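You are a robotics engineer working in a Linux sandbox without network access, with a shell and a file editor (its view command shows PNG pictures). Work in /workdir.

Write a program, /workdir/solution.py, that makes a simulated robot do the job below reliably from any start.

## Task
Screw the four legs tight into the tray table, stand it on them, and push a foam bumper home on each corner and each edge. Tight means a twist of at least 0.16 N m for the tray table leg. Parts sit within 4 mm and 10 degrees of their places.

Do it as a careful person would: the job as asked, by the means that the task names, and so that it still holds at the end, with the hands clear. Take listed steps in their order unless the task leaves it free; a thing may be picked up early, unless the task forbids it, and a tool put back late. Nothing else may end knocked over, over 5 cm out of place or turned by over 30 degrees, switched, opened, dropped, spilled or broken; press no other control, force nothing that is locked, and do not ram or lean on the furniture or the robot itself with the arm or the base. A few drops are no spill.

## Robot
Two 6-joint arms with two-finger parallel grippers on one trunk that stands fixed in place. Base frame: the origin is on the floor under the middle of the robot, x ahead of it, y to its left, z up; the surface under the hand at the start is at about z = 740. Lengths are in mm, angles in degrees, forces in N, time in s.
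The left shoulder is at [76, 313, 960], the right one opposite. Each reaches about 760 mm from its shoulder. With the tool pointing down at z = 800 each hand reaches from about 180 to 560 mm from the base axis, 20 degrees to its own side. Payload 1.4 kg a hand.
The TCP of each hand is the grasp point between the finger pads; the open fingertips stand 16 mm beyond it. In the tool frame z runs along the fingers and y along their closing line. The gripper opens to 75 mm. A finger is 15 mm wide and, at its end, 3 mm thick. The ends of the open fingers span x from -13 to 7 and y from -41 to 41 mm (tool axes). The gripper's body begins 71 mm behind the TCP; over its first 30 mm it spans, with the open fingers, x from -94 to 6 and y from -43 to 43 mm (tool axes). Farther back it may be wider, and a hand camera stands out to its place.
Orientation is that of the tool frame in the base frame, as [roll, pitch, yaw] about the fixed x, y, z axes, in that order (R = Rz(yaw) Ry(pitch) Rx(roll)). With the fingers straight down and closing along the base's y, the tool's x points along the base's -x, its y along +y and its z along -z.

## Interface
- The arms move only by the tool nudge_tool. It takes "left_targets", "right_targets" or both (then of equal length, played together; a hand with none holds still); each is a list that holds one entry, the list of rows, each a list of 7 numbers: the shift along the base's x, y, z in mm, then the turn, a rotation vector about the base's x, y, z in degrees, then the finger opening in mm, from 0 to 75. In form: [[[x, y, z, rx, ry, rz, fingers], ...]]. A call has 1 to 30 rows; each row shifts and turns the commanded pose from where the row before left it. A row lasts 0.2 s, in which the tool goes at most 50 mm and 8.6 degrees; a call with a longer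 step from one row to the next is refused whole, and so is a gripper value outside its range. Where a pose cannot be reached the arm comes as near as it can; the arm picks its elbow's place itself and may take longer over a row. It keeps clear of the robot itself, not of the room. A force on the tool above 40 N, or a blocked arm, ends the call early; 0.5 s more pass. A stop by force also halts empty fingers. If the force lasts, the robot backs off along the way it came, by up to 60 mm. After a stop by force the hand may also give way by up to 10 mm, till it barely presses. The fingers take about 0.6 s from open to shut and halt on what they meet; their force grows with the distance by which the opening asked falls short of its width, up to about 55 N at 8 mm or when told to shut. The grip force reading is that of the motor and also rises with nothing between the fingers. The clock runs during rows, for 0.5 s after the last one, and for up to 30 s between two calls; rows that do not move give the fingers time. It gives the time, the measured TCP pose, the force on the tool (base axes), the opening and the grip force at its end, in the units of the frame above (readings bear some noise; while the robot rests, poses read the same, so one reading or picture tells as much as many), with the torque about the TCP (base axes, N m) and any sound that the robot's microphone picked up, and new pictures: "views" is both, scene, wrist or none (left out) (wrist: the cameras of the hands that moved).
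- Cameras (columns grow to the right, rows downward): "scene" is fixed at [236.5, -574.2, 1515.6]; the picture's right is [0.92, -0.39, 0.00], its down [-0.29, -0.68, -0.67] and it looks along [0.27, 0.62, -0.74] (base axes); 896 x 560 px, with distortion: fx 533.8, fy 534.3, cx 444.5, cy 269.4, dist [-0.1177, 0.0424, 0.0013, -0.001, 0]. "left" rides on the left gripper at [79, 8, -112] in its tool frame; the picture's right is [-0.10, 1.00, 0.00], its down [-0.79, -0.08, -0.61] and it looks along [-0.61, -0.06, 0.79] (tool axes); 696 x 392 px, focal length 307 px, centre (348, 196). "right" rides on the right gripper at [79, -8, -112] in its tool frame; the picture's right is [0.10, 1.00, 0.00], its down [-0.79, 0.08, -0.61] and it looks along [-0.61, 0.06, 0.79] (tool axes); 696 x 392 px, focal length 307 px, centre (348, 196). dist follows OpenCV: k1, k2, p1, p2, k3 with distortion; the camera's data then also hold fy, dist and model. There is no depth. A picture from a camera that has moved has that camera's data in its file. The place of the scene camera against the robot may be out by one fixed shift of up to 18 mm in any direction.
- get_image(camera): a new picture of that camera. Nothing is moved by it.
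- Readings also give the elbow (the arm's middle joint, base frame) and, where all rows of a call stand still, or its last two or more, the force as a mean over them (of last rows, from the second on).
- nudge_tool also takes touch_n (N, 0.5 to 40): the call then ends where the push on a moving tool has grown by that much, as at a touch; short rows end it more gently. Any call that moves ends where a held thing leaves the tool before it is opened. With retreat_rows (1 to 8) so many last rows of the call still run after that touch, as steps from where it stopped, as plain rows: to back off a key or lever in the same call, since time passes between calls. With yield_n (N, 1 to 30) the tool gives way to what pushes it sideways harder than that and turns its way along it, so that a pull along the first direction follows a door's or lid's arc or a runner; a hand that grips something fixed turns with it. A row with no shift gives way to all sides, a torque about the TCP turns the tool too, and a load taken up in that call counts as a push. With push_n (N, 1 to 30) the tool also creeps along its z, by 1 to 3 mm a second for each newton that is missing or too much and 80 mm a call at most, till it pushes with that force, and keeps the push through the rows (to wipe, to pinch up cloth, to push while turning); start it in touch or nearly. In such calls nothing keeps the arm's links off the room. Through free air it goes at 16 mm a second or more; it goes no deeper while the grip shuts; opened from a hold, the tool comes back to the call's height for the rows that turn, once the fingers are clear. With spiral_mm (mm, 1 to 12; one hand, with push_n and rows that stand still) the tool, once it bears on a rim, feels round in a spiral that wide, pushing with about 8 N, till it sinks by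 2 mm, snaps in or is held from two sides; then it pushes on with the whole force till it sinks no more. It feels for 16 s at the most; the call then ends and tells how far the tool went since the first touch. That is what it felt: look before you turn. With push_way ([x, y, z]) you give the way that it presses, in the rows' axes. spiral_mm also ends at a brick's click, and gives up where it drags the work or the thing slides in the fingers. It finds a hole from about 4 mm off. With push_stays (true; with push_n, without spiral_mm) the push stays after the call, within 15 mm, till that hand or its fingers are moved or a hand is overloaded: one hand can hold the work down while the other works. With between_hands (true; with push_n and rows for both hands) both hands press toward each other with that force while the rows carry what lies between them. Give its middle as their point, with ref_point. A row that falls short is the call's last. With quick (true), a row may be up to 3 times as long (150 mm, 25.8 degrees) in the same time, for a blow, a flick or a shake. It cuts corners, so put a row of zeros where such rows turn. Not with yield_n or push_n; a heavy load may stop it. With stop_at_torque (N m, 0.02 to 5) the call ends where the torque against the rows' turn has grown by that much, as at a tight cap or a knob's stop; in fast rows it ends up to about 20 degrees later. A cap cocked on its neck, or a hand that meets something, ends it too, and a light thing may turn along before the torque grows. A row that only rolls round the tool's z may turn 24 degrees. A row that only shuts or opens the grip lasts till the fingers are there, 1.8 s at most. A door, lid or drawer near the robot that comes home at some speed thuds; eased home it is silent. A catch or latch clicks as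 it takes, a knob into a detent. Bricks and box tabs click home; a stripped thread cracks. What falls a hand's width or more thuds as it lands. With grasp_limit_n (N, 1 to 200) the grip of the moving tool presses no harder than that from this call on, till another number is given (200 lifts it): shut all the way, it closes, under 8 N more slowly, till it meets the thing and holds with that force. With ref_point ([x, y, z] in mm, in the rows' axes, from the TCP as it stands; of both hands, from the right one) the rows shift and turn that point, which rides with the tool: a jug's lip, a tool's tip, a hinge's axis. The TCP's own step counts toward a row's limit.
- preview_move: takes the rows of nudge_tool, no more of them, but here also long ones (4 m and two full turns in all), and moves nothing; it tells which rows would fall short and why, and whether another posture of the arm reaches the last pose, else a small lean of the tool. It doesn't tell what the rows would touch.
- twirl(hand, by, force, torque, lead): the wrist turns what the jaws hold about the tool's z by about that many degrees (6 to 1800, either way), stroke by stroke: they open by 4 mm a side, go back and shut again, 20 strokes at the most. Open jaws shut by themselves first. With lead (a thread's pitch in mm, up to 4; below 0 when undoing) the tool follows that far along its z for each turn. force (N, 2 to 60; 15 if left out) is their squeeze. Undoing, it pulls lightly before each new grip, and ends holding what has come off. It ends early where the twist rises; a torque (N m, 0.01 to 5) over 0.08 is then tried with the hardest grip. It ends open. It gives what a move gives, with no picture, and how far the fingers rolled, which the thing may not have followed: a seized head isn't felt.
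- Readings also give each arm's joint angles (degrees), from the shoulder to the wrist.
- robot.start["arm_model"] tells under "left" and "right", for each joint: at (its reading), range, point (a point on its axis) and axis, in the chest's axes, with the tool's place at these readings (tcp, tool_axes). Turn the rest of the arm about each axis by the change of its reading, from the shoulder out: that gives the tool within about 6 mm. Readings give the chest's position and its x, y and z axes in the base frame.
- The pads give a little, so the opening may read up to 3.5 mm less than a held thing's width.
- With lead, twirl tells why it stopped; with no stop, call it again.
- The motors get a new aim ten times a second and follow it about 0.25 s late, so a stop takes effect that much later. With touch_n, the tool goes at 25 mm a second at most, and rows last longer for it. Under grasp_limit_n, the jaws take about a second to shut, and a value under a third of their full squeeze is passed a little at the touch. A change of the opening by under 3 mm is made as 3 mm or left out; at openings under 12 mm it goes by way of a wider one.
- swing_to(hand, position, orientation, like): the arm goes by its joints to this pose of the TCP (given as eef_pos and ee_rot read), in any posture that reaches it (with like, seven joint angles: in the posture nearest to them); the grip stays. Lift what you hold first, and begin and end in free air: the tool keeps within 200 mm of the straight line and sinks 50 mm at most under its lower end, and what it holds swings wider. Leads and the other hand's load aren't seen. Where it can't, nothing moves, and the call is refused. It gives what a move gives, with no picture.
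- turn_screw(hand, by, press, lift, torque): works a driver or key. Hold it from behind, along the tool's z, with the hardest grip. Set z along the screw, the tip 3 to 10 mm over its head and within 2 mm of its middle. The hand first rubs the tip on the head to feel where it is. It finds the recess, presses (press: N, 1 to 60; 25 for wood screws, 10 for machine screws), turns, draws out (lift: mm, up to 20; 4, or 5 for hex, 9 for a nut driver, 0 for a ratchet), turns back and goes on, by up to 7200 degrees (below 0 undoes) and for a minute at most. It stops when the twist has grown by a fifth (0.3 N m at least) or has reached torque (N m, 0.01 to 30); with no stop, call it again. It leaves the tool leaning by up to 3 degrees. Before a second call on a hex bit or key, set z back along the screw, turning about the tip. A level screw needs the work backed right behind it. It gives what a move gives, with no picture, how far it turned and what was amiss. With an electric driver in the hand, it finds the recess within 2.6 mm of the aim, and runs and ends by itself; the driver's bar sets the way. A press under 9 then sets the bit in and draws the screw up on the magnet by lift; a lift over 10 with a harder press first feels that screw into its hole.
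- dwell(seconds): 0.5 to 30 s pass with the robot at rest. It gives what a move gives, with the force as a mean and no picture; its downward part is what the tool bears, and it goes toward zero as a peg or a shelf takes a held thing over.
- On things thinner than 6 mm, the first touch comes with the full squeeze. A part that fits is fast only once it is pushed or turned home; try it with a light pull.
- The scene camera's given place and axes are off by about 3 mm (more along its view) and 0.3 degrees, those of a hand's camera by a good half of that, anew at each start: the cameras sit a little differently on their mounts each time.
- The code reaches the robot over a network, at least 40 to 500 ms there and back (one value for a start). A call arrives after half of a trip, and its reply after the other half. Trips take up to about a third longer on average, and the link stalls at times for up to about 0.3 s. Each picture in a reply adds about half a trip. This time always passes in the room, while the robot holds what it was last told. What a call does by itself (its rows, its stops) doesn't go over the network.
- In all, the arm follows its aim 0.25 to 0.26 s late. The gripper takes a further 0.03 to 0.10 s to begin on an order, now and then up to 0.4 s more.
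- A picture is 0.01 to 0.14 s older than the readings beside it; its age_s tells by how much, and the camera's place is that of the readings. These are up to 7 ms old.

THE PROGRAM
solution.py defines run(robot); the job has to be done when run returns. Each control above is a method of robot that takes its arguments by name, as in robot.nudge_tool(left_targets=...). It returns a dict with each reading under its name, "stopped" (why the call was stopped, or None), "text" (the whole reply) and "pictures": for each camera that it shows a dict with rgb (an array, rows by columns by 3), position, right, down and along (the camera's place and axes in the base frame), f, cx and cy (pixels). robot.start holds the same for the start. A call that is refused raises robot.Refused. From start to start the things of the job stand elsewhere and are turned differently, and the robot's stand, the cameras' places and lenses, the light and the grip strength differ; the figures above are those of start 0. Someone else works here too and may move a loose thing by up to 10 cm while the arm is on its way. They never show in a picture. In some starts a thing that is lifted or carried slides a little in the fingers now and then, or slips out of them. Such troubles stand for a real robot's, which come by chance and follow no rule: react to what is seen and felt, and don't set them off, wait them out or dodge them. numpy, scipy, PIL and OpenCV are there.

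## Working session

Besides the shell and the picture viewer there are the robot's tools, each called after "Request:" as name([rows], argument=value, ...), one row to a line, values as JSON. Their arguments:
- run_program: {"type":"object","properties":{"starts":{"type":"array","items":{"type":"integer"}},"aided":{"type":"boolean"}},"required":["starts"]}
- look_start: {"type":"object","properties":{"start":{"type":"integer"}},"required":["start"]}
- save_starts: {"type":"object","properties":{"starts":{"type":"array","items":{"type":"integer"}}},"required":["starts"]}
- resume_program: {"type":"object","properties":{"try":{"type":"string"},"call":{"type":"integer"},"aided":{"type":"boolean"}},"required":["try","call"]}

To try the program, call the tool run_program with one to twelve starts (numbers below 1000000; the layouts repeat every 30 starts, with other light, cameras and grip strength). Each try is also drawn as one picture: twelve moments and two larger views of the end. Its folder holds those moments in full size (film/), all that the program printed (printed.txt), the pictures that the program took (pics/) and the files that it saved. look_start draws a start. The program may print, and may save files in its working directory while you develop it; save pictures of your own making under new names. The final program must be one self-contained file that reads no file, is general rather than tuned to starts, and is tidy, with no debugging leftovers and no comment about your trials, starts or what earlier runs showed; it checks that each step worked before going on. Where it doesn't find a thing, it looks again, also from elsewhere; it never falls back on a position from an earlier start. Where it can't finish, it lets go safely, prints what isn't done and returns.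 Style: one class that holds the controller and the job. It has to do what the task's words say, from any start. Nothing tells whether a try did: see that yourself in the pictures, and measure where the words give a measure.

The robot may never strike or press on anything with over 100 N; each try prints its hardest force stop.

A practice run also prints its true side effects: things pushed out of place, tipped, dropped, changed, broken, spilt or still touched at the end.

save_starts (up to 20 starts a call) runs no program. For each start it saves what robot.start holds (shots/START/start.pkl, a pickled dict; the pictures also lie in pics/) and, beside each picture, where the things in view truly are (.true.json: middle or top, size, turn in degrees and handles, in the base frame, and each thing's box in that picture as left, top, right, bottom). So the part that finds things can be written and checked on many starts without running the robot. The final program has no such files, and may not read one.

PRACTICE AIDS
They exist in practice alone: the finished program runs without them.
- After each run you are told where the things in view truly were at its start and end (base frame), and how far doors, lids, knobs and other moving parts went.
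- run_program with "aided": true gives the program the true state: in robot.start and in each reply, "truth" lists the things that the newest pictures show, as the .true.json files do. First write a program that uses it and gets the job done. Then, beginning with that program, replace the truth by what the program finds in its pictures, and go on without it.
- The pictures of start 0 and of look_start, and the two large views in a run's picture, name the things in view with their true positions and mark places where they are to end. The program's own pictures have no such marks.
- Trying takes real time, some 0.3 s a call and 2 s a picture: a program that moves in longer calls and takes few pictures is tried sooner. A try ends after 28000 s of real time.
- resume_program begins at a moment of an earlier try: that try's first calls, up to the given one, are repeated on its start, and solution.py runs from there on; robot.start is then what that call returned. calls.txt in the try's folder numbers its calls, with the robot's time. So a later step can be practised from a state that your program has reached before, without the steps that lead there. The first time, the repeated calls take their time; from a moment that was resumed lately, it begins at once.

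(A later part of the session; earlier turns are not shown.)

```bash
cd /workdir; cat src/f_handling.py src/j_job.py
```

```text
    def in_sight(self, hand, cameras, points, opening):
        """Which points the hand's camera has in its picture, beside the fingers, from each of these poses."""
        mask = gripper_mask(hand, opening, self.arms[hand].size)
        mask[:12] = mask[:, :20] = mask[:, -20:] = True
        return sample(mask.astype(np.uint8), project(self.arms[hand], cameras, points), smooth=False, border=1) == 0

    def viewpoint(self, hand, points, ignore, away=170, facing=None, unlike=None):
        """Joint angles from which the hand's camera sees these points well, and their cost."""
        arm, middle, count = self.arms[hand], points.mean(0), 5000
        spots = middle + self.random.uniform((-260, -260, 30), (200, 260, 280), (count, 3))
        yaw, lean, side, roll = self.random.uniform((-25, -5, -30, -110), (25, 60, 30, 110), (count, 4)).T
        poses = shift(*spots.T) @ pointing_down(heading(spots - BASE[hand]) + yaw, lean, side) @ spin(2, roll)
        joints, costs = self.rate(hand, poses[:, None])
        joints, costs, cameras = (part[np.isfinite(costs)] for part in (joints[:, 0], costs, poses @ arm.lens))
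        shown = self.in_sight(hand, cameras, points, arm.opening)
        eyes = cameras[:, :3, 3]
        costs = costs / 4 + np.abs(length(eyes - middle) - away) / 60 + np.abs(joints - arm.joints).max(1) / 60
        if facing is not None:
            costs += 8 * np.maximum(0.72 - unit(eyes - middle) @ facing, 0)
        if unlike is not None:
            costs += 8 * np.maximum(unit(eyes - middle) @ unit(unlike - middle) - 0.75, 0)
        best = np.argsort(costs - 12 * shown.mean(1))[:80]
        if not len(best):
            return None, np.inf
        spheres = self.spheres_of([name for name in self.things if name not in ignore])
        sight = points - eyes[best, None]
        offsets = spheres[:, :3] - eyes[best, None]
        along = np.clip(unit(sight) @ np.swapaxes(offsets, 1, 2), 0, length(sight)[..., None] - 8)
        misses = length(offsets[:, None] - along[..., None] * unit(sight)[:, :, None]) - spheres[:, 3] + 3
        costs = costs[best] + 12 * (1 - (shown[best] & (misses.min(2) > 0)).mean(1))
        costs[self.arm_clearance(hand, joints[best], arm.opening, other=False) < 28] = np.inf
        return joints[best[np.argmin(costs)]], costs.min()

    def look_at(self, points, ignore, hands=HANDS, **wishes):
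        """Looks at some points with whichever free hand sees them best."""
        options = {hand: self.viewpoint(hand, points, ignore, **wishes)
                   for hand in hands if not self.arms[hand].held}
        hand = min(options, key=lambda hand: options[hand][1])
        if not np.isfinite(options[hand][1]):
            raise RuntimeError("no place to look from")
        self.travel(hand, options[hand][0], hold=2)
        return self.look(hand)

    def inspect(self, name, **wishes):
        """Looks at a thing; tells whether it is where it was believed to be."""
        points = carry(self.place(name), SHAPES[self.things[name].kind].probes[:14])
        return self.is_seen(name, self.look_at(points, [name] + self.riders(name), **wishes))

    def is_seen(self, name, support):
        return name in support and support[name].share > 0.62 and support[name].worst > 0.45

    def find(self, name):
        """Looks for a thing that isn't where it was: near its last place, then all over the desk."""
        last, views, board = self.place(name)[:3, 3], self.views[-1:], self.place("board")[:3, 3]
        last[2] = np.clip(last[2], BOARD_TOP, TABLE_HEIGHT)
        if name != "tray":
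            self.lose(name)
        self.things[name].lost = True
        for hand in self.holders():
            self.release(hand, self.arms[hand].opening)
        spots = [board + [x, y, 0] for x in (-80, 150) for y in (330, 0, -330)]
        if self.is_standing():
            spots[1] = self.place("tray")[:3, 3]
        for spot in [last, last] + sorted(spots, key=lambda spot: length(spot - last)):
            eye = self.camera(views[-1].hand)[:3, 3] if views else None
            self.look_at(spot + block((-110, 0, 110), (-110, 0, 110), [15]), [name] + self.riders(name),
                         away=300, facing=Z, unlike=eye)
            views.append(self.views[-1])
            if name != "tray" and not self.is_known("tray"):
                raise RuntimeError("the tray is not where it was")
            if len(views) > 1 and self.search(name, views) and self.inspect(name):
                return
        if name != "tray":
            self.lose(name)
        self.things[name].lost = True
        raise RuntimeError(f"the {name} was not found")

    def find_board(self):
        """Finds the board after it has slid on the desk, and takes what lay on it to have gone along."""
        before, views = self.place("board"), []
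        for hand in self.holders():
            self.release(hand, self.arms[hand].opening)
        for end in (1, -1):
            corners = carry(before, block(BOARD_HALF[0] * np.array([-1, 0, 1]), end * (BOARD_HALF[1] - [0, 100]), [0]))
            self.look_at(corners, [], away=330, facing=Z)
            views.append(self.views[-1])
        unfound, results = self.snapshot(), [(100, None)]
        for x, y in zip(*grid(*[np.arange(-60, 61, 24)] * 2)):
            self.put("board", shift(x, y, 0) @ before, (12, 12, 0, 0, 0, 2))
            supports = self.revisit(views * 2, ["board"])[2:]
            results.append((sum(self.merit(support, ["board"]) for support in supports), self.snapshot()))
            self.restore(unfound)
        L("   board", sorted(round(result[0]) for result in results))
        found = max(results, key=lambda result: result[0])[1]
        if found is None:
            raise RuntimeError("the work board was not found")
        self.restore(found)
        riding = [name for name in PARTS if self.things[name].lost and self.place(name)[2, 3] > DESK]
        for name in riding:
            self.things[name].pose = self.place("board") @ inverse(before) @ self.place(name)
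            self.things[name].lost = False
            self.loosen(name, (6, 6, 0, 0, 0, 2))
        self.revisit(views, riding)
        self.confirm("tray")

    def check_slot(self, name):
        """Looks at an edge bumper from both sides, to tell its slot from its back."""
        across = unit(np.cross(self.place(name)[:3, 0], Z))
        self.things[name].is_clear = True
        for side in (1, -1):
            self.inspect(name, facing=unit(side * across + 0.4 * Z))
        if self.is_known(name):
            self.things[name].lost = True
            pose = slot_turned_right([self.unexplained(view) for view in self.views[-2:]], self.place(name),
                                     SHAPES[self.things[name].kind].solids[0].half[0])
            L("   slot", name, pose[:3, 1], self.place(name)[:3, 1])
            self.put(name, pose, (2, 2, 0.5, 1, 1, 1))
            self.absorb(self.views[-1])

    def confirm(self, name, **wishes):
        """Makes sure of where a thing is."""
        if self.things[name].lost or not self.inspect(name, **wishes) and not self.inspect(name):
            self.find(name)

    # ---------------------------------------------------------------------------------- handling

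    def resting_places(self, name, rests, room):
        """Poses in which a thing could be put down on the board or the tray, with room round it."""
        kind, board = SHAPES[self.things[name].kind], self.place("board")
        spots = carry(board, self.random.uniform((-150, -395, 50), (150, 395, 50), (12000 // (len(rests) + 5), 3)))
        spots[:, 2] = self.ground(spots)
        poses = (shift(*spots.T)[:, None] @ rests).reshape(-1, 4, 4)
        spheres = placed_spheres(poses, kind.spheres[::2])
        rim = (spheres[:, :, None, :3] + 22 * block((-1, 1), (-1, 1), [0])).reshape(len(poses), -1, 3)
        is_level = np.abs(self.ground(rim * [1, 1, 0] + 999 * Z) - spots[:, 2:].repeat(len(rests), 0)) < 1
        studs = np.c_[carry(self.place("tray"), STUDS), np.full(4, 8)]
        gaps = np.minimum(self.clearance(spheres, [name, "tray"], floor=False), between(spheres, studs))
        return poses[is_level.all(1) & (gaps > room) & (poses[:, 0, 3] > 230)]

    def off_the_ground(self, name, grasps, opening):
        """How far each grasp has to be drawn back for the hand to stay off the ground."""
        poses = self.place(name) @ grasps
        spheres = placed_spheres(poses, hand_spheres(opening))
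        ground = np.maximum(self.ground(spheres[..., :3]), self.floor(spheres))
        lowest = (spheres[..., 2] - spheres[..., 3] - ground).min(-1)
        return np.maximum(2.6 - lowest, 0) / np.maximum(-poses[:, 2, 2], 0.05)

    def plan_move(self, name, hands, grasps, costs, opening, targets, target_costs):
        """The best hand, grasp and target for moving a thing, or None."""
        best, least = None, np.inf
        for hand in hands if len(targets) else ():
            variety = self.random.uniform(0, 8, len(grasps))
            picks = self.feasible(hand, (self.place(name) @ grasps)[:, None] @ WITHDRAWING, costs + variety,
                                  opening, [name], margin=1.5, enough=250) - variety
            fine = np.flatnonzero(np.isfinite(picks))
            if not len(fine):
                continue
            grasp, target = self.random.choice(fine, 30000), self.random.integers(len(targets), size=30000)
            poses = targets[target] @ grasps[grasp]
            poses = np.concatenate([poses[:, None] @ WITHDRAWING, shift(0, 0, 30) @ poses[:, None]], 1)
            totals = self.feasible(hand, poses, picks[grasp] + target_costs[target], opening, [name], 1.5)
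            i = np.argmin(totals)
            if totals[i] < least:
                least = totals[i]
                best = SimpleNamespace(hand=hand, grasp=grasps[grasp[i]], target=targets[target[i]], cost=least)
        return best

    def reach(self, hand, name, grasp, opening, back=WITHDRAWING[1]):
        """Brings the open fingers round a thing; the grasp is given in the thing's frame."""
        self.arms[hand].opening = opening
        before = self.place(name) @ grasp
        self.travel(hand, self.joints_for(hand, before @ back), hold=2)
        support = self.look(hand)
        if name in support and support[name].share < 0.45 and self.things[name].seat is None:
            self.things[name].lost = True
        if not self.is_known(name) or not self.is_known("tray"):
            raise RuntimeError(f"the {name} or the tray is not where it was")
        pose = self.place(name) @ grasp
        miss = difference(pose, before)
        if length(miss[:3]) > 9 or length(miss[3:]) > 10:
            raise RuntimeError(f"the {name} has moved")
        self.glide(hand, straight(pose @ back, pose, 4), 0.5)

    def clasp(self, hand, name, width, squeeze=200):
        """Shuts the fingers on a thing that is this wide."""
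        less, more = (18, 12) if name in BUMPERS else (5, 3)
        if not width - less < self.grip(hand, 0, grasp_limit_n=squeeze) < width + more:
            self.release(hand, width + 20)
            self.loosen(name, (6, 6, 1, 2, 2, 6))
            raise RuntimeError(f"the {hand} hand missed the {name}")
        self.arms[hand].held = name

    def pick_up(self, hand, name, grasp, opening, width, squeeze=200):
        """Grips a thing, which then lies flat against the pads, and lifts it."""
        self.reach(hand, name, grasp, opening)
        self.clasp(hand, name, width, squeeze)
        self.things[name].origin = self.place(name)
        self.attach(name, hand)
        grasp = moved(grasp, np.r_[0, 0, 0, aligning(grasp[:3, 1], unit(grasp[:3, 1] * [1, 1, 0]))])
        self.loosen(name, (0.7, 3, 0.7, 4, 1, 4), self.place(hand))
        self.constrain(name, hand, self.place(hand), difference(np.eye(4), self.things[name].pose @ grasp),
                       [np.inf, 0.3, np.inf, 0.3, np.inf, 0.3])
        self.glide(hand, shift(0, 0, 35) @ self.place(hand), 0.5)

    def holding(self, hand, pose):
        """The pose of the tool that gives the thing in it this pose."""
        return pose @ inverse(self.things[self.arms[hand].held].pose)

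    def check_hold(self, hand):
        """Looks at what the hand holds, which may have slid in the fingers."""
        name = self.arms[hand].held
        self.loosen(name, (0.5, 0.1, 0.5, 0.1, 0.7, 0.1), self.place(hand))
        self.look(hand)
        if self.arms[hand].width < 3:
            raise RuntimeError(f"the {name} slipped out of the fingers")
        if not self.is_known("tray"):
            raise RuntimeError("the tray is not where it was")

    def set_down(self, hand, target, opening):
        """Puts down what the hand holds."""
        name = self.arms[hand].held
        self.travel(hand, self.joints_for(hand, self.holding(hand, shift(0, 0, 25) @ target)), hold=2)
        if name in LEGS:
            self.check_hold(hand)
        self.glide(hand, self.holding(hand, shift(0, 0, np.array([12, 5, 0, -2.5])) @ target), 0.3)
        self.attach(name, None)
        self.loosen(name, (1.5, 1.5, 2, 3, 3, 3))
        self.things[name].is_clear = name not in EDGES
        self.release(hand, opening)
        if abs(target[2, 2]) > 0.99:
            self.stands_upright(name)
        else:
            self.touches_ground(name)

    def back_off(self, hand):
        """Draws the hand away along whichever way leaves it the most room."""
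        pose = self.place(hand)
        ways = unit(np.vstack([-pose[:3, 2], block((0, -1, 1), (0, -1, 1), [1]), -X]))
        poses = np.swapaxes(shift(*np.multiply.outer(ways, [10, 25, 45]).transpose(1, 2, 0)), 0, 1) @ pose
        joints = self.joints_for(hand, poses)
        gaps = self.way_clearance(hand, joints.reshape(-1, 6)).reshape(len(ways), -1)
        merits = np.minimum(gaps, 15).sum(1) + 2 * np.minimum(slack(joints), 0).sum(1) - 3 * ways @ pose[:3, 2]
        self.glide(hand, poses[np.argmax(merits)], 0.4, 0)

    def draw_back(self, hand, goal, hold=0, **options):
        """Takes the fingers off a thing; a stop as it leaves them doesn't end that."""
        if self.glide(hand, goal, 0.7, hold, may_stop=True, **options):
            self.glide(hand, goal, 0.7, hold)

    def release(self, hand, opening):
        self.arms[hand].held = None
        self.draw_back(hand, self.place(hand) @ WITHDRAWING[1], fingers=(opening, None))

    # ------------------------------------------------------------------------------------ the job

    def next_step(self):
        """Does the next thing that the state of the table calls for."""
        if self.things["board"].lost:
            return self.find_board()
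        self.things["tray"].lost |= bool(np.abs(self.tilt() - [0, ON_EDGE, 180]).min() > 6)
        for name in PARTS:
            if self.things[name].lost and (name == "tray" or self.searches[name] < 3):
                self.searches[name] += 1
                self.find(name)
                self.searches[name] = 0
                return None
        for name in EDGES:
            if self.is_known(name) and not self.things[name].is_clear:
                return self.check_slot(name)
        if not self.done.issuperset(LEGS):
            return self.next_leg_step()
        if self.tilt() < 50:
            plan = self.plan_tipping()
            return self.tip_onto_edge(plan) if plan else self.shift_tray()
        if self.tilt() < 150:
            plan = self.plan_standing()
            if plan is None:
                raise RuntimeError("the table can't be taken onto its feet")
            return self.tip_onto_feet(plan)
        return self.next_bumper_step()

    def let_go(self):
        """After a mishap, puts back what the hands carry and draws them away."""
        if self.things["tray"].parent:
            try:
                self.carry_table(shift(0, 0, [-self.lowest("tray")[1]]), [0])
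            finally:
                self.attach("tray", None)
                self.loosen("tray", (10, 10, 5, 8, 8, 5))
        for hand in sorted(HANDS, key=lambda hand: bool(self.riders(hand))):
            arm, carried = self.arms[hand], self.riders(hand)
            self.take_over(hand)
            if carried and arm.width > 3:
                self.glide(hand, shift(0, 0, 15) @ self.place(hand), may_stop=True)
                self.put_back(hand)
            elif carried:
                self.lose(carried[0])
                arm.held = None
            elif arm.held or self.way_clearance(hand, arm.joints) < 15:
                if arm.held and arm.width > 3:
                    self.grip(hand, min(arm.width + 20, 75))
                arm.held = None
                self.back_off(hand)

    def put_back(self, hand):
        """Puts what the hand carries where it was taken from, or failing that lets it go."""
        name = self.arms[hand].held
        try:
            self.set_down(hand, self.things[name].origin, FOAM_OPENING)
        except RuntimeError:
            self.lose(name)
            self.release(hand, LEG_OPENING)

    def left_to_do(self):
        missing = [f"the {name} isn't screwed tight" for name in LEGS if name not in self.done]
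        missing += ["the table doesn't stand on its legs"] * int("tray" not in self.things or self.tilt() < 170)
        return missing + [f"the {name} isn't pushed home" for name in BUMPERS if name not in self.done]

    def attempt(self, action):
        """Runs an action and tells whether it went without a mishap."""
        try:
            action()
            return True
        except (RuntimeError, self.robot.Refused) as mishap:
            print(f"{action.__name__}: {mishap}")
            return False

    def run(self):
        """Works step by step till all is done, or till too many steps have brought nothing."""
        patience = PATIENCE if self.attempt(self.survey) else 0
        while patience > 0 and self.left_to_do():
            before = len(self.left_to_do())
            patience -= 1
            if not self.attempt(self.next_step):
                patience -= 2
                self.attempt(self.let_go) or self.attempt(self.let_go)
            self.heed_pops()
            if len(self.left_to_do()) < min(before, self.least_left):
                patience, self.least_left = PATIENCE, len(self.left_to_do())
        if "tray" in self.things:
            self.attempt(self.let_go)
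            self.attempt(self.withdraw)
        print("Not done: " + "; ".join(self.left_to_do()) if self.left_to_do() else "The table is assembled.")

    def withdraw(self):
        for hand in HANDS:
            self.park(hand)
```

```bash
cd /workdir; cat src/i_bumpers.py
```

```text
    # ----------------------------------------------------------------------------------- bumpers

    def upright(self, name):
        """The half turn, if one is needed, that gives a bumper's frame an upward z axis."""
        return np.eye(4) if self.place(name)[2, 2] > 0 else FLIPPED[self.things[name].kind]

    def seat_frame(self, kind, index):
        return self.place("tray") @ SEATS[kind][index]

    def free_seats(self, kind):
        taken = [thing.seat for thing in self.things.values() if thing.kind == kind]
        return [index for index in range(len(SEATS[kind])) if index not in taken]

    def wrist_load(self, hand, poses, forces):
        """The readings at these poses, and the commands that exert these forces there."""
        joints = self.joints_for(hand, poses)
        frames = chain(hand, joints)
        return joints, joints + torques(frames, frames[..., 6, :3, 3], forces) / STIFFNESS

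    def seat_costs(self, hand, kind, index, ignore):
        """For each grasp on a bumper, how awkward it is to bring it onto the rim at this place."""
        entries = ENTRIES[kind]
        ways = self.seat_frame(kind, index) @ entries.poses[:, [0, 1, -2, -1]] @ entries.grasp[:, None]
        ways = np.concatenate([ways, ways[:, -1:] @ WITHDRAWING[1]], 1)
        return self.feasible(hand, ways, entries.cost, 34, ignore, 0.3, 200)

    def pick_costs(self, hand, name, costs=0):
        """Adds to the cost of each grasp that of picking the bumper up with it."""
        grasps = self.place(name) @ self.upright(name) @ ENTRIES[self.things[name].kind].grasp
        return self.feasible(hand, grasps[:, None] @ WITHDRAWING, costs, FOAM_OPENING, [name], 1.5, 200)

    def plan_hold(self, hand, name, way, push, watched):
        """Where the other hand best presses on the table against a push at the end of a way, or None."""
        other, table, count = OTHER[hand], self.place("tray"), 4000
        spots = carry(table, self.random.uniform((-120, -75, -6), (120, 75, -6), (count, 3)))
        yaw, lean, side, roll = self.random.uniform((-10, -25, -35, -110), (10, 50, 35, 110), (count, 4)).T
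        poses = (shift(*spots.T) @ pointing_down(heading(spots - BASE[other]) + yaw, lean, side)
                 @ spin(2, roll) @ shift(-2, 0, -16))
        if self.arms[other].held:
            poses[0], spots[0] = self.place(other), carry(self.place(other), np.array([[2, 0, 16]]))[0]
        force, borne = -HOLD_DOWN * Z - COUNTER * push * [1, 1, 0], TABLE_WEIGHT + HOLD_DOWN - push[2]
        spots, pushed = spots - table[:3, 3], way[-1, :3, 3] - table[:3, 3]
        centre = (HOLD_DOWN * spots - push[2] * pushed + (1 - COUNTER) * push * (TABLE_HEIGHT - BOARD_TOP)) / borne
        room = (STUDS[0, :2] - np.abs(centre @ table[:3, :2])).min(1)
        turning = (np.cross(pushed - centre, push) + np.cross(spots - centre, force))[:, 2]
        joints, commands = self.wrist_load(other, poses, force)
        costs = ((turning / borne / 25) ** 2 + 20 / np.maximum(room, 1)
                 + (length((commands - joints)[:, 3:]) / 14) ** 2)
        costs -= 3 * self.in_sight(other, poses @ self.arms[other].lens, watched, 0).mean(1)
        costs[(room < 5) | (slack(commands) < 0) | (poses[:, 2, 2] > -0.7) | (gap_to_self(other, commands) < 0)] = np.inf
        costs[0] -= 2.5 * bool(self.arms[other].held)
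        costs = self.feasible(other, poses[:, None] @ WITHDRAWING, costs, 0, ["tray", name], enough=300)
        best = np.argsort(costs)[:min(300, np.isfinite(costs).sum())]
        if not len(best):
            return None
        own, pushing = self.wrist_load(hand, way, push)
        gaps = between(self.spheres_at(other, joints[best], 0)[:, SPARSE],
                       self.spheres_at(hand, own, 34)[:, SPARSE].reshape(-1, 4))
        for bearing, share, first in ((0.4, 0, 0), (0.4, 0.35, 0), (0.8, 0.7, -1), (1.1, 1.2, -1)):
            gaps = np.minimum(gaps, between(
                arm_spheres(chain(other, (joints + bearing * (commands - joints))[best]), 0)[:, SPARSE],
                arm_spheres(chain(hand, (own + share * (pushing - own))[first:]), 34)[:, SPARSE].reshape(-1, 4)))
        costs = np.where(gaps > ARM_GAP, costs[best] + 100 / np.maximum(gaps, 1), np.inf)
        return inverse(table) @ poses[best[np.argmin(costs)]] if np.isfinite(costs.min()) else None

    def plan_fitting(self, names, index):
        """The bumper, hand, entry and hold on the table with which this place is best filled, or None.

        An entry that leaves no room for the push or the hold makes those that are like it less attractive.
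        """
        kind, options = self.things[names[0]].kind, []
        entries = ENTRIES[kind]
        for hand in HANDS:
            at_seat = self.seat_costs(hand, kind, index, names)
            options += [(name, hand, self.pick_costs(hand, name, at_seat)) for name in names if at_seat.min() < np.inf]
        for _ in range(14 * bool(options)):
            name, hand, costs = min(options, key=lambda option: option[2].min())
            i = np.argmin(costs)
            if not np.isfinite(costs[i]):
                break
            entry = SimpleNamespace(**{key: values[i] for key, values in vars(entries).items()})
            way = self.seat_frame(kind, index) @ entry.poses[[0, 1, -1]] @ entry.grasp
            push = self.plan_push(name, index, entry.poses[-1], push_lines(kind, entry.poses[-1])[-1], [hand], way)
            if push:
                return SimpleNamespace(name=name, index=index, hand=hand, entry=entry, hold=push.hold, cost=costs[i])
            unlikeness = length(difference(entries.poses[:, -1] @ entries.grasp, entry.poses[-1] @ entry.grasp))
            for costs in (option[2] for option in options if option[1] == hand):
                costs += np.where(unlikeness < 1, np.inf, 2 * np.exp(-(unlikeness / 30) ** 2))
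        return None

    def plan_push(self, name, index, lying, line, hands=HANDS, earlier=np.zeros((0, 4, 4))):
        """The hand, its pose on a bumper that lies like this from its place, and the hold; or None."""
        kind, options = self.things[name].kind, []
        seat, (touches, overhangs, costs) = self.seat_frame(kind, index), TOUCHES[kind]
        touches, slants = line.face @ touches, np.tan(np.maximum(overhangs - 12, 0) * RAD)
        pushes = min(line.most, PUSHES[1]) * ((seat @ line.goal)[:3, :3] @ line.inward - np.outer(slants, Z))
        ways = seat @ np.array([lying @ shift(*up * Z - 8 * line.inward) for up in (35, 0)] + [line.goal]) @ touches[:, None]
        for hand in hands:
            joints, commands = self.wrist_load(hand, ways[:, -1], pushes)
            totals = costs + (length(commands - joints) / 25) ** 2 + np.maximum(-slack(commands), 0) / 2
            totals[(slack(commands) < -8) | (gap_to_self(hand, commands) < 0)] = np.inf
            totals = self.feasible(hand, ways, totals, PUSH_OPENING[kind], [name]) + 2 * bool(self.arms[hand].held)
            options += [(totals[i], hand, i) for i in np.argsort(totals)[:4] if np.isfinite(totals[i])]
        samples = SHAPES[kind].samples[::20, 0]
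        on_rim = samples[np.argsort(-carry(lying, samples) @ INWARD[kind] - 0.3 * length(samples))[:12]]
        for cost, hand, i in sorted(options):
            hold = self.plan_hold(hand, name, np.concatenate([earlier, ways[i]]), pushes[i], carry(seat @ lying, on_rim))
            if hold is not None:
                return SimpleNamespace(hand=hand, touch=touches[i], slant=slants[i], hold=hold, cost=cost, line=line)
        return None

    def places_on_top(self, name):
        """Poses in which a bumper could lie upright on the standing table."""
        table, kind = self.place("tray") @ spin(0, 180), SHAPES[self.things[name].kind]
        x, y, yaw = self.random.uniform((-130, -80, 0), (130, 80, 360), (3000, 3)).T
        poses = shift(x, y, TRAY_HALF[2] + FOAM_HALF) @ spin(2, yaw)
        spheres = placed_spheres(poses, kind.spheres)
        poses = table @ poses[(np.abs(spheres[..., :2]) < TRAY_HALF[:2] - FOAM_LIP - 22).all((1, 2))][:300]
        others = [other for other in BUMPERS if other != name and self.things[other].seat is None]
        return poses if not len(poses) else poses[self.gap_from(others, placed_spheres(poses, kind.spheres)) > 25]

    def plan_passing(self, name, index):
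        """How to lay a bumper on the table top so that it can be taken to this place from there, or None."""
        kind, poses, upright = self.things[name].kind, self.places_on_top(name), self.upright(name)
        grasps, wishes = ENTRIES[kind].grasp, np.full(len(poses), np.inf)
        for hand in HANDS if len(poses) else ():
            at_seat = self.seat_costs(hand, kind, index, [name])
            best = np.argsort(at_seat)[:min(12, np.isfinite(at_seat).sum())]
            if len(best):
                picks = (poses[:, None] @ grasps[best]).reshape(-1, 1, 4, 4) @ WITHDRAWING
                totals = self.rate(hand, picks)[1].reshape(len(poses), -1) + at_seat[best]
                wishes = np.minimum(wishes, np.sort(totals)[:, :3].mean(1))
        fine, (grasps, costs) = np.isfinite(wishes), leaning_grasps(kind)
        return self.plan_move(name, HANDS, upright @ grasps, costs, FOAM_OPENING, poses[fine] @ upright,
                              2 * wishes[fine])

    def hold_table(self, hand, pose):
        """Presses the shut fingers on the table top."""
        arm = self.arms[hand]
        if arm.held and length(difference(self.place("tray") @ pose, self.place(hand))) > 4:
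            self.release(hand, 0)
        poses = self.place("tray") @ pose @ shift(0, 0, np.array([-40, -25, -12, -4, 0, 0]))
        if not arm.held:
            arm.opening = 0.0
            self.travel(hand, self.joints_for(hand, poses[0]), 0, ARM_GAP + 10)
            self.exert({hand: (poses[1:], np.outer([0, 0, 0, 0, -STEADYING], Z))}, 0.5, may_stop=True,
                       least=np.array([1, 1, 1, 1, 2]))
            arm.held = "tray"
            self.loosen("tray", (1, 1, 0, 0, 0, 0.4))
        else:
            self.keep_pressing(hand)
        if abs(tip_height(self.place(hand), 0) - self.place("tray")[2, 3] - TRAY_HALF[2]) > 9:
            raise RuntimeError(f"the {hand} hand didn't come down on the table")

    def keep_pressing(self, hand):
        """A stop takes the strain out of both arms, so the hand on the table may have to press anew."""
        if not self.arms[hand].load.any():
            self.exert({hand: (self.place(hand)[None], -STEADYING * Z)}, 0.5, may_stop=True)

    def lying(self, name, index):
        """A bumper's upright pose in the frame of one of its places."""
        return inverse(self.seat_frame(self.things[name].kind, index)) @ self.place(name) @ self.upright(name)

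    def watch_bumper(self, hand, index):
        """Looks at the bumper in the hand from both hands; tells how it lies from its place."""
        name, (own, other) = self.arms[hand].held, self.pictures(hand, OTHER[hand])
        if self.arms[hand].width < 3:
            raise RuntimeError(f"the {name} slipped out of the fingers")
        self.loosen(name, (1, 0.5, 1, 1, 1.5, 1), self.place(hand))
        self.loosen("tray", (1.5, 1.5, 0, 0, 0, 0.6))
        self.absorb(own)
        before, found = self.snapshot(), self.absorb(other).get(name)
        if not self.is_known("tray"):
            raise RuntimeError("the table has slid away")
        if found and found.pixels > 100 and found.worst < 0.6:
            self.restore(before)
            self.try_heights(name, [other, own])
        L("   off", difference(self.lying(name, index), np.eye(4)), self.true_lying(name, index), self.arms[hand].width)
        return self.lying(name, index)

    def try_heights(self, name, views):
        """A hand's own camera judges the height of what it holds badly; one that suits the views far better is taken."""
        before, results = self.snapshot(), []
        rising = (adjoint(shift(*-self.place(name)[:3, 3])) @ (self.twist(name) - self.twist("tray")))[2]
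        for up in (0, -5, -10, 5):
            self.restore(before)
            self.correct(up * self.cov @ rising / (rising @ self.cov @ rising))
            merit = sum(self.merit(self.absorb(view), [name] + self.table_parts()) for view in views)
            results.append((merit - 250 * bool(up), self.snapshot()))
        L("   heights", [round(r[0]) for r in results])
        self.restore(max(results, key=lambda result: result[0])[1])

    def fit_bumper(self, plan):
        """Picks a bumper up and brings it to its place, while the other hand steadies the table."""
        hand, upright = plan.hand, self.upright(plan.name)
        self.pick_up(hand, plan.name, upright @ plan.entry.grasp, FOAM_OPENING, FOAM_WIDTH, 12)
        start = self.seat_frame(self.things[plan.name].kind, plan.index) @ plan.entry.poses[0] @ upright
        self.travel(hand, self.joints_for(hand, self.holding(hand, start)))
        self.hold_table(OTHER[hand], plan.hold)
        self.watch_bumper(hand, plan.index)
        self.work_onto_rim(plan)

    def work_onto_rim(self, plan):
        """Works the slot of the bumper in the hand onto the rim, far enough for it to stay there."""
        name, index, hand, entry = plan.name, plan.index, plan.hand, plan.entry
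        kind, upright, inward = self.things[name].kind, self.upright(name), unit(entry.forces[3] * [1, 1, 0])
        correction = np.zeros(3)

        def way():
            return self.holding(hand, self.seat_frame(kind, index) @ shift(*correction) @ entry.poses @ upright)

        def hover():
            """Close to the rim, foam that the fingers have squashed springs back and can be gripped hard."""
            toward = self.seat_frame(kind, index)[:3, :3] @ INWARD[kind] - 0.4 * Z
            for share in (1, 1.4, 1.8):
                dip = share * (self.arms[hand].width < 26) * (3 if name in CORNERS else 11)
                self.glide(hand, shift(*np.outer(toward, [0, dip, dip, 0])) @ way()[1], 0.35, least=2.5)
                if self.arms[hand].width > 26:
                    self.grip(hand, 0, grasp_limit_n=45)
                    return self.watch_bumper(hand, index)
                self.watch_bumper(hand, index)

        def enter(first, effort):
            """Goes through the entry from this step on; tells how far out and how high the lip then is."""
            self.keep_pressing(OTHER[hand])
            seat, tools = self.seat_frame(kind, index), way()[first:]
            forces = effort * entry.forces[first:] @ seat[:3, :3].T
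            levers = carry(seat @ entry.poses[first:], entry.lip[None])[:, 0] - tools[:, :3, 3]
            self.exert({hand: (tools, forces, np.cross(levers, forces) / 1000)}, 0.25, 2, least=4)
            self.show("entered", hand)
            self.worked = name, self.spheres_of([name])
            wanted, found = carry(np.array([entry.poses[-1], self.watch_bumper(hand, index)]), entry.lip[None])[:, 0]
            L("   miss", found - wanted)
            return (wanted - found) @ inward, found[2] - wanted[2]

        for depth in (5, 7, 9, 9):
            hover()
            self.mark("entry")
            short, high = enter(1, 1)
            if 5 < short < 14 and abs(high) < 9:
                short, high = enter(5, 1.6)
            if -8 < short < (depth if name in EDGES else 10) and abs(high) < 9:
                self.lay_on_rim(name, index, self.lying(name, index))
                self.relax(hand)
                return self.release(hand, 36)
            if high < -1:
                correction += 3.5 * inward + 1.5 * Z if short > 0 else 5 * Z
            else:
                correction -= 2 * Z + inward * (high > 6)
            self.glide(hand, shift(*-22 * self.seat_frame(kind, index)[:3, :3] @ inward) @ self.place(hand))
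        self.things[name].is_clear = name in CORNERS
        raise RuntimeError(f"the {name} didn't go onto the rim")

    def lay_on_rim(self, name, index, lying):
        """Takes a bumper to lie level on the rim, shifted and turned like this from its place."""
        self.seat(name, index, SEATS[self.things[name].kind][index] @ shift(*lying[:2, 3], 0)
                  @ spin(2, heading(lying[:3, 0])) @ self.upright(name), (3, 3, 0.3, 0.7, 0.7, 3 if name in CORNERS else 1.5))

    def watch_rim(self, hand, name, guesses):
        """Looks at a bumper on the rim, trying several guesses of how it lies; tells whether one held."""
        index, view, before, results = self.things[name].seat, self.pictures(hand)[0], self.snapshot(), []

        def attempt(lying):
            self.restore(before)
            self.lay_on_rim(name, index, lying)
            support = self.absorb(view)
            results.append((self.is_seen(name, support), self.merit(support, self.table_parts()), self.snapshot()))
            return name in support and support[name].share > 0.88 and support[name].worst > 0.7

        def best():
            is_seen, _, state = max(results, key=lambda result: result[:2])
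            self.restore(state)
            return is_seen

        any(attempt(lying) for lying in guesses)
        if best() and name in EDGES:
            for lying in shift(np.array([-8, 8]), 0, 0) @ self.lying(name, index):
                attempt(lying)
        best()
        L("   rim", [(int(r[0]), round(r[1])) for r in results], difference(self.lying(name, index), np.eye(4)), self.true_lying(name, index))
        return best()

    def push_home(self, name):
        """Brings one hand behind a bumper that is on the rim and the other onto the table, and pushes."""
        kind, index, upright = self.things[name].kind, self.things[name].seat, self.upright(name)
        lying = self.lying(name, index)
        self.pushes[name] += 1
        lines = push_lines(kind, lying, self.pushes[name] % 2 == 0)
        plans = (self.plan_push(name, index, start, line) for start in (lying, np.eye(4)) for line in lines)
        plan = next(filter(None, plans), None)
        if plan is None:
            raise RuntimeError(f"the {name} can't be pushed from anywhere")
        hand, other = plan.hand, OTHER[plan.hand]

        def behind(back, up=0):
            return self.place(name) @ upright @ shift(*up * Z - back * plan.line.inward) @ plan.touch

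        if self.arms[hand].held:
            self.release(hand, 0)
        self.hold_table(other, plan.hold)
        self.arms[hand].opening = PUSH_OPENING[kind]
        self.travel(hand, self.joints_for(hand, behind(8, 35)), hold=2)
        if not self.watch_rim(hand, name, [self.lying(name, index) @ spin(2, turn) for turn in (0, -6, 6)]):
            self.find_on_rim(hand, name)
            self.travel(hand, self.joints_for(hand, behind(8, 35)))
        self.glide(hand, behind(8))
        self.settle(hand, behind(8), (4, 4, 2.5, 3, 3, 3), 1)
        lying, snaps = self.lying(name, index), self.heard["snap"]
        felt = self.push(name, plan, [behind(2), behind(0)])
        if self.heard["snap"] > snaps:
            self.seat(name, index, SEATS[kind][index] @ shift(*INWARD[kind]) @ upright, np.full(6, 0.25))
            self.done.add(name)
            if name in self.doubted:
                self.done.update(near for near in self.doubted if self.things[near].seat is not None)
                self.doubted = []
            self.look(hand)
            for like in BUMPERS:
                if self.things[like].kind == kind:
                    self.firmness[like] = min(self.firmness[name], 2)
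        else:
            guesses = sorted([*bumper_stops(kind), lying, plan.line.goal],
                             key=lambda stop: length((stop[:3, 3] - felt) * (INWARD[kind] > 0)))
            if not self.watch_rim(hand, name, guesses):
                self.find_on_rim(hand, name)
            self.firmness[name] += self.is_home(name)
            if self.firmness[name] > len(PUSHES):
                self.done.add(name)
        if name in self.done:
            self.release(other, 0)

    def push(self, name, plan, approach):
        """Pushes on a bumper while the other hand bears against it; tells where the fingers felt it to end up.

        The bumper is first slid along lightly, since a force that meets nothing swings the fingers up.
        The force then grows, at first with a lift that frees an edge bumper if it binds.
        """
        kind, index, hand, line = self.things[name].kind, self.things[name].seat, plan.hand, plan.line
        seat, other = self.seat_frame(kind, index), OTHER[hand]
        sliding = push_lines(kind, self.lying(name, index))[0].sliding if name in CORNERS else line.sliding
        shares, lifts, rows = np.transpose([(0, 0, 1), (0.05, 0, 1), (0.13, 0, 5), (0.18, 0, 1), (0.45, 0.2, 3),
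                                            (1, -0.1, 4), (1, -0.1, 2), (0, 0, 5), (0, 0, 1)])
        first = 4 if name in EDGES else 5
        ways = np.array([sliding] * first + [line.goal[:3, :3] @ line.inward] * (9 - first)) @ seat[:3, :3].T
        force = min(PUSHES[min(self.firmness[name], len(PUSHES) - 1)], line.most)
        pushes = force * shares[:, None] * (ways + np.outer(np.minimum(lifts, name in EDGES) - plan.slant, Z))
        bearing = -COUNTER * pushes * [1, 1, 0] - np.outer(STEADYING + shares * (HOLD_DOWN - STEADYING), Z)
        self.worked = name, self.spheres_of([name])
        self.exert({hand: (np.array(approach + [seat @ line.goal @ plan.touch] * 7), pushes),
                    other: (np.array([self.place(other)] * 9), bearing)}, 0.7, at_once=True, may_stop=True, least=rows)
        self.show(f"pushed {pushes[[2, 5]].ravel()}", hand)
        felt = (inverse(seat) @ self.place(hand) @ inverse(plan.touch))[:3, 3]
        self.loosen("tray", (3, 3, 0, 0, 0, 1.2))
        self.draw_back(hand, shift(*25 * Z - 10 * ways[-1]) @ self.place(hand), 2)
        return felt

    def heed_pops(self):
        """A pop means that a bumper beside the last one has come loose: they are pushed till one of them snaps."""
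        if self.heard.pop("pop", 0) and self.worked:
            last, spheres = self.worked
            gaps = {name: between(spheres, self.spheres_of([name])) for name in BUMPERS if name in self.done - {last}}
            self.doubted = [name for name in sorted(gaps, key=gaps.get) if gaps[name] < 40]
            self.done.difference_update(self.doubted)

    def find_on_rim(self, hand, name):
        """Takes a better look at a bumper that should be on the rim of a table that may have slid."""
        kind, index = self.things[name].kind, self.things[name].seat
        lying = self.lying(name, index)
        for away in (200, 280):
            self.loosen("tray", (5, 5, 0, 0, 0, 2))
            self.look_at(carry(self.place(name), SHAPES[kind].probes[:14]), [name, "tray"], [hand], away=away,
                         facing=Z, unlike=self.camera(hand)[:3, 3])
            if not self.is_known("tray"):
                raise RuntimeError("the table has slid away")
            if self.watch_rim(hand, name, [lying, *bumper_stops(kind)]):
                return
        self.put(name, self.place(name), np.ones(6))
        self.things[name].lost = True
        raise RuntimeError(f"the {name} has come off the rim")

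    def is_home(self, name):
        """Whether both ends of each of a bumper's slots lie down on the rim."""
        kind, lying = self.things[name].kind, self.lying(name, self.things[name].seat)
        ends = block((-1, 1), [0], [0]) * SHAPES[kind].solids[0].half[0]
        return ((carry(lying, ends) - ends)[:, INWARD[kind] > 0]).min() > -2.2

    def next_bumper_step(self):
        """Fits the next bumper, corners first and far places first, or lays it where it can be taken from."""
        for name in self.doubted + BUMPERS:
            if self.things[name].seat is not None and name not in self.done:
                return self.push_home(name)
        for kind in SEATS:
            names = [name for name in BUMPERS if self.things[name].kind == kind]
            loose = [name for name in names if self.things[name].seat is None and self.is_known(name)]
            places = sorted(self.free_seats(kind), key=lambda index: -self.seat_frame(kind, index)[0, 3]) if loose else []
            for index in places:
                plan = self.plan_fitting(loose, index)
                if plan:
                    return self.fit_bumper(plan)
            for index in places:
                for name in loose:
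                    plan = self.plan_passing(name, index)
                    if plan:
                        self.pick_up(plan.hand, name, plan.grasp, FOAM_OPENING, FOAM_WIDTH, 10)
                        return self.set_down(plan.hand, plan.target, FOAM_OPENING)
        for name in BUMPERS:
            self.things[name].lost |= self.things[name].seat is None
        raise RuntimeError("no bumper can be brought to its place")
```

```bash
cd /workdir; cat src/h_turn.py; cat dev/w.sh dev/x.sh; cat dev/tp.py | head -30
```

```text
    # ---------------------------------------------------------------------- turning the table over

    def across(self):
        """The tray's pose, turned by half a turn if need be so that its x axis points to the left."""
        return self.place("tray") @ spin(2, 0 if self.place("tray")[1, 0] > 0 else 180)

    def holders(self):
        return [hand for hand in HANDS if self.arms[hand].held]

    def carry_table(self, motions, shares):
        """The hands that hold the table take it through these motions, bearing these shares of its weight."""
        hands = self.holders()
        weights = np.multiply.outer(shares, Z) * TABLE_WEIGHT / len(hands)
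        middle = np.mean([self.place(hand)[:3, 3] for hand in hands], 0)
        levers = motions[:, :3, :3] @ (carry(self.place("tray"), TABLE_CENTRE)[0] - middle)
        moves = {hand: (motions @ self.place(hand), weights, np.cross(levers, weights) / 1000) for hand in hands}
        stopped = self.exert(moves, 0.4, 2, at_once=True, may_stop=True)
        if stopped and any(length((moves[hand][0][-1] - self.place(hand))[:3, 3]) > 35 for hand in hands):
            raise RuntimeError(f"the table was held up on its way: {stopped}")
        for hand in hands:
            self.show("carry", hand)
            L("   miss", self.arms[hand].aim - self.arms[hand].joints, self.arms[hand].load, self.truth_near(middle, "top"))

    def watch_table(self, spread, frame=None):
        """Looks at the table, which is being held and may have moved by this much."""
        self.loosen("tray", spread, frame)
        if min(self.arms[hand].width for hand in self.holders()) < 4:
            raise RuntimeError("the table slipped out of the fingers")
        supports = [self.absorb(view) for view in self.pictures(*self.holders())]
        L("   table", self.place("tray")[:3, 3], np.arccos(self.place("tray")[2, 2]) / RAD, self.errs(["tray"]), self.lowest("tray"))
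        return any(self.is_seen("tray", support) for support in supports)

    def plan_tipping(self):
        """The hands lift the table by its far legs and turn with it, then let the legs pivot in the pads."""
        table, board = self.across(), self.place("board")
        outward, best = -table[:3, 1], None
        legs = [max(LEGS, key=lambda name: self.place(name)[:3, 3] @ (outward + SIDE[hand] * table[:3, 0]))
                for hand in HANDS]
        for rigid, spare in zip(*grid((65, 55), (10, 35, 60, 85, 110))):
            angles = np.r_[0, np.linspace(0, rigid, 6), np.linspace(rigid, ON_EDGE, 6), ON_EDGE]
            poses = rolling(table, -angles)
            feet = carry(inverse(board) @ poses[-1], block((-117, 117), [81], [137]))[:, 0].min()
            slide = (spare - BOARD_HALF[0] - feet) * np.minimum(angles / rigid, 1)
            lifts = np.r_[0, 0, 8, 16, 16, 16, 16, np.zeros(7)]
            motions = shift(*np.outer(outward, slide) + np.outer(Z, lifts)) @ poses @ inverse(table)
            first, last = grid(np.arange(-20, 41, 5), np.arange(0, 61, 5))
            leans = first[:, None] + np.minimum(angles, rigid)
            leans += (last - leans[:, -1])[:, None] * np.maximum(angles - rigid, 0) / (ON_EDGE - rigid)
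            ways = {}
            for hand, name in zip(HANDS, legs):
                hinges = (motions @ self.place(name) @ shift(0, 0, LEG_HALF - 45))[:, :3, 3]
                ways[hand] = shift(*hinges.T) @ pointing_down(heading(outward), leans)
                ways[hand][:, [0, -1]] = ways[hand][:, [0, -1]] @ WITHDRAWING[1]
            costs = (first - last + 60) / 60 + (65 - rigid) / 20 + 8 / spare + max(spare - 60, 0) / 50
            plan = self.plan_both_hands(legs, ways, dict.fromkeys(HANDS, costs), motions)
            if plan and (best is None or plan.cost < best.cost):
                best = plan
        return best

    def tilt(self):
        return np.arccos(np.clip(self.place("tray")[2, 2], -1, 1)) / RAD

    def tip_onto_edge(self, plan):
        """Tips the table toward the robot till it rests on a long edge and two feet."""
        self.take_table(plan, 200)
        self.attach("tray", "left")
        self.carry_table(plan.motions[1:7], [0.5, 1, 1, 1, 1, 1])
        self.watch_table((3, 1, 3, 1, 4, 1), self.place("left"))
        self.carry_table(shift(0, 0, [-3 - self.lowest("tray")[1]]), [0])
        self.attach("tray", None)
        self.send({hand: self.finger_row(hand, 0) for hand in HANDS}, grasp_limit_n=16)
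        for share in (0.45, 0.65, 1, 1):
            self.touches_ground("tray")
            table, tilt = self.across(), self.tilt()
            shares = np.linspace(0, share, 5)[1:]
            poses = rolling(table, -shares * (ON_EDGE - tilt))
            along, edge = table[:3, 0], carry(table, TABLE_SECTION)[3]
            weight = np.cross(carry(poses, TABLE_CENTRE)[:, 0] - edge, Z) @ along * TABLE_WEIGHT / 2
            moves = {}
            for hand in HANDS:
                now = self.place(hand)
                hinges = carry(poses @ inverse(table), now[None, :3, 3])[:, 0]
                turn = difference(plan.ways[hand][-2], now)[3:] @ along * np.r_[0, 0, 0, along]
                radial = np.cross(np.cross(along, hinges - edge), along)
                forces = (np.cross(along, radial) * ((weight - PIVOT_FRICTION) / length(radial) ** 2)[:, None]
                          - 2 * unit(radial))
                tools = np.array([moved(shift(*hinge - now[:3, 3]) @ now, turn * part)
                                  for hinge, part in zip(hinges, shares)])
                moves[hand] = tools, forces, along * PIVOT_FRICTION / 1000
            self.exert(moves, 0.3, 2)
            for hand in HANDS:
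                self.show("tip", hand)
                L("   miss", difference(moves[hand][0][-1], self.place(hand)), self.truth_near(edge, "top"))
            self.things["tray"].pose = poses[-1] @ inverse(table) @ self.place("tray")
            is_seen = self.watch_table((2, 4, 2, 4, 0.5, 1), poses[-1] @ shift(0, 115, 0))
            if is_seen and self.tilt() > ON_EDGE - 3:
                break
        self.relax(*HANDS)
        for hand in HANDS:
            self.release(hand, LEG_OPENING + 10)
        self.loosen("tray", (3, 3, 0, 0, 0, 1))
        self.confirm("tray")

    def standing_costs(self, tables):
        """The table should stand across and near, with room beside it to pick the bumpers up."""
        costs = (((tables[:, 0, 3] - 387) / 20) ** 2 + np.abs(tables[:, 1, 3]) / 400
                 + np.abs(wrapped(heading(tables[:, :3, 0]) - 90, 180)) / 8)
        for name in BUMPERS:
            middle = carry(inverse(tables) @ self.place(name), SHAPES[self.things[name].kind].probes).mean(1)
            room = length(np.maximum(np.abs(middle[:, :2]) - TRAY_HALF[:2], 0))
            costs += (np.maximum((54 if name in CORNERS else 76) - room, 0) / 10) ** 2
        return costs

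    def plan_standing(self):
        """One hand pinches the slab's top edge, carries the table to its place and rolls it onto its feet."""
        table, board = self.across(), self.place("board")
        table = table @ spin(2, 0 if table[2, 1] < 0 else 180)
        angles = np.r_[np.full(4, self.tilt()), 115, 125, 135, 145, 152, 160, 179, 179]
        shares, lifts = np.r_[0, 0, 0, 0.25, 0.5, 0.75, 0.95, np.ones(5)], np.r_[0, 0, 40, 45, 45, 35, 15, np.zeros(5)]
        poses = shift(0, 0, lifts) @ rolling(table, self.tilt() - angles)
        spot, angle, roll = grid((-25, 0, 25), np.arange(-50, 51, 10), (90, -90))
        pinches = shift(spot, 14 - TRAY_HALF[1], 0) @ spin(2, angle - 90) @ spin(1, -90) @ spin(2, roll)
        x, y, turn = grid(board[0, 3] + np.arange(-87, 60, 8), board[1, 3] + np.arange(-60, 81, 7),
                          wrapped(90 - heading(table[:3, 0]), 180) + np.arange(-20, 21, 10))
        wishes = self.standing_costs(shift(x, y, 0) @ spin(2, heading(table[:3, 0]) + turn))
        parts, best = self.table_parts(), None
        spheres = self.spheres_of(parts)[::2]
        for i in np.argsort(wishes)[:300]:
            if best and wishes[i] + 2 > best.cost:
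                break
            turned = poses.copy()
            turned[:, :3, :3] = (spin(2, turn[i] * shares) @ poses)[:, :3, :3]
            path = carry(spin(2, turn[i]), poses[:, :3, 3] - poses[-1, :3, 3])[:, :2] + [x[i], y[i]]
            turned[:, :2, 3] = poses[0, :2, 3] + np.outer(shares, path[7] - poses[0, :2, 3])
            turned[7:, :2, 3] = path[7:]
            motions = turned @ inverse(table)
            feet = carry(inverse(board) @ turned[-1], STUDS)[:, :2]
            if ((np.abs(feet) > BOARD_HALF - 19).any()
                    or self.clearance(placed_spheres(motions[2:], spheres), parts, floor=False).min() < 8):
                continue
            ways = motions @ (table @ pinches)[:, None]
            ways[:, -2:, :3, :3] = ways[:, -3:-2, :3, :3]
            ways[:, [0, -1]] = ways[:, [0, -1]] @ WITHDRAWING[1]
            for hand in HANDS:
                costs = self.feasible(hand, ways, wishes[i] + np.abs(spot) / 25 + (angle / 50) ** 2,
                                      GRASP_OPENING, parts, 3, 10, (parts, motions))
                if costs.min() < (best.cost if best else np.inf):
                    best = SimpleNamespace(hand=hand, way=ways[np.argmin(costs)], poses=motions @ self.place("tray"),
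                                           cost=costs.min())
        return best

    def tip_onto_feet(self, plan):
        hand = plan.hand
        self.reach(hand, "tray", inverse(plan.poses[0]) @ plan.way[1], GRASP_OPENING)
        self.clasp(hand, "tray", 12)
        self.attach("tray", hand)
        self.watch_table((2, 0.5, 2, 1, 2, 1), self.place(hand))
        self.carry_table(plan.poses[1:10] @ inverse(self.place("tray")), [0.5, 1, 1, 1, 1, 0.9, 0.4, 0.2, 0.25])
        self.watch_table((2, 0.5, 2, 1, 2, 1), self.place(hand))
        self.attach("tray", None)
        self.touches_ground("tray")
        table = self.place("tray")
        table = table @ spin(2, 0 if table[2, 1] < 0 else 180)
        motions = rolling(table, (self.tilt() - 180) * np.linspace(0.25, 1, 4)) @ inverse(table)
        tools = np.tile(self.place(hand), (4, 1, 1))
        tools[:, :3, 3] = (motions @ tools)[:, :3, 3] + np.outer([1, 0.6, 0.2, 0], 8 * Z)
        lowering = {hand: (tools, np.outer([1, 1, 1, 0], 3 * Z))}
        if self.exert(lowering, 0.3, 2, fingers=(38, None), may_stop=True):
            self.exert(lowering, 0.3, 2, may_stop=True)
        self.things["tray"].pose = motions[-1] @ self.place("tray")
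        self.loosen("tray", (5, 5, 3, 2, 2, 3))
        self.stands_upright("tray")
        self.release(hand, GRASP_OPENING + 5)
        self.confirm("tray")
#!/bin/bash
# w.sh RUN from to : only plans and troubles
awk -v a=$2 -v b=$3 '{n=substr($1,2)+0; if ($1 ~ /^\[/ && n>=a && n<=b) print}' /workdir/runs/$1/log.txt | grep -E "${G:-MISHAP|STOPPED|fitting.*left|fitting.*right|pushing.*hold|SOUND|MARK (find|rake|tip|shift|set_down|end)}" | sed -e 's/ (the readings are from after the stop)//; s/a move was stopped: //; s/array//; s/  */ /g; s/ bumper//; s/ at \[[^]]*\] \[[^]]*\]//' | cut -c1-${W:-140}
#!/bin/bash
# x.sh RUN : entries and pushes, short
grep -E "   miss| rim |MISH|heard|pushing|STOPPED" /workdir/runs/$1/log.txt | sed -e 's/\[(.*)\] //; s/q \[.*//; s/array//; s/ bumper//; s/  */ /g; s/, \[[0-9. ,-]*\], [-0-9.]*)$//' | cut -c1-${W:-110}
"""true moves of the table and board during a run"""
exec(open('/workdir/dev/lib.py').read())
for r in sys.argv[1:]:
    d=run_of(r);last={};log=open(f'runs/{r}/log.txt').read().split('\n')
    marks=[(int(l[1:].split()[0]),l.split('MARK ')[1].replace(' bumper','')) for l in log if 'MARK' in l]
    print('==',r)
    for c in d['calls']:
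        for t in c.get('truth') or []:
            k='T' if 'top' in t['name'] and t['tilt']>175 else 'B' if 'board' in t['name'] else None
            if k:
                v=np.r_[t['centre'][:2],wrapped(t['yaw']-90,180)]
                if k not in last or np.abs(v-last[k]).max()>(5 if k=='T' else 3):
                    last[k]=v;print(' ',c['n'],k,v.astype(int),([m for n,m in marks if n<c['n']] or [''])[-1][:34])
```

```bash
cd /workdir; for s in 49 42 56; do echo == $s; grep -nE "MISHAP|STOPPED|MARK|bore|SOUND" runs/066_start$s/log.txt | sed -e 's/ (the readings are from after the stop)//; s/array//; s/  */ /g' | cut -c1-170 | awk '/MISHAP/{c++} c<3' | tail -14; done
```

```text
== 49
94:[57 185] bore [ 4.4 -16.9 20.1] ([423.0, -203.0, 821.0], -140.0, 33)
95:[58 188] bore [ 1.6 -1.7 14.7] ([420.0, -187.0, 819.0], -142.0, 38)
96:[59 191] bore [-0. 1.2 11.7] ([418.0, -182.0, 818.0], -142.0, 40)
97:[60 193] bore [-1.8 -9.1 7. ] ([417.0, -186.0, 816.0], -144.0, 44)
98:[60 193] MARK screw_in right leg 2
101:[63 206] SOUND heard: thud, thud
103:[63 206] MISHAP the right hand lost the leg 2 ['next_step', 'next_leg_step', 'screw_in']
104:[63 206] MARK let_go 
105:[66 210] MARK find leg 2
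123:[82 253] MISHAP the leg 2 was not found ['next_step', 'find']
124:[82 253] MARK let_go 
125:[84 256] MARK find long bumper 1
132:[88 265] MARK find long bumper 2
139:[92 274] MARK find leg 2
== 42
101:[53 160] MARK check_slot long bumper 2
107:[60 180] MARK stand_up leg 2 right
109:[60 180] MARK pick_up left leg 2 30
112:[66 195] MARK set_down left
114:[71 206] MARK set_on_stud right leg 2 1
115:[71 206] MARK pick_up right leg 2 29
118:[78 226] STOPPED stopped in row 16 (right hand): the held thing left the tool; the commanded pose is now the measured one
119:[80 227] SOUND heard: thud, thud
121:[80 227] MISHAP a move was stopped: stopped in row 16 (right hand): the held thing left the tool; the commanded pose is now the measured one ['next_leg_step', 'set_on
122:[80 227] MARK let_go 
123:[82 229] MARK find leg 2
158:[103 285] MISHAP the leg 2 was not found ['next_step', 'find']
159:[103 285] MARK let_go 
160:[105 288] MARK find long bumper 1
== 56
93:[50 150] MARK stand_up leg 4 right
95:[50 150] MARK pick_up left leg 4 30
98:[55 160] MARK set_down left
100:[61 176] MARK set_on_stud right leg 4 0
101:[61 176] MARK pick_up right leg 4 29
105:[70 200] bore [ 1. 1.3 15.9] ([359.0, -65.0, 839.0], -109.0, 0)
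106:[71 202] STOPPED stopped in row 7 (right hand): the held thing left the tool; the commanded pose is now the measured one
107:[72 203] SOUND heard: thud
109:[73 204] MISHAP a move was stopped: stopped in row 7 (right hand): the held thing left the tool; the commanded pose is now the measured one ['next_step', 'next_leg_st
110:[73 204] MARK let_go 
111:[75 205] MARK find leg 4
131:[93 251] MISHAP the leg 4 was not found ['next_step', 'find']
132:[93 251] MARK let_go 
133:[95 254] MARK find leg 4
```

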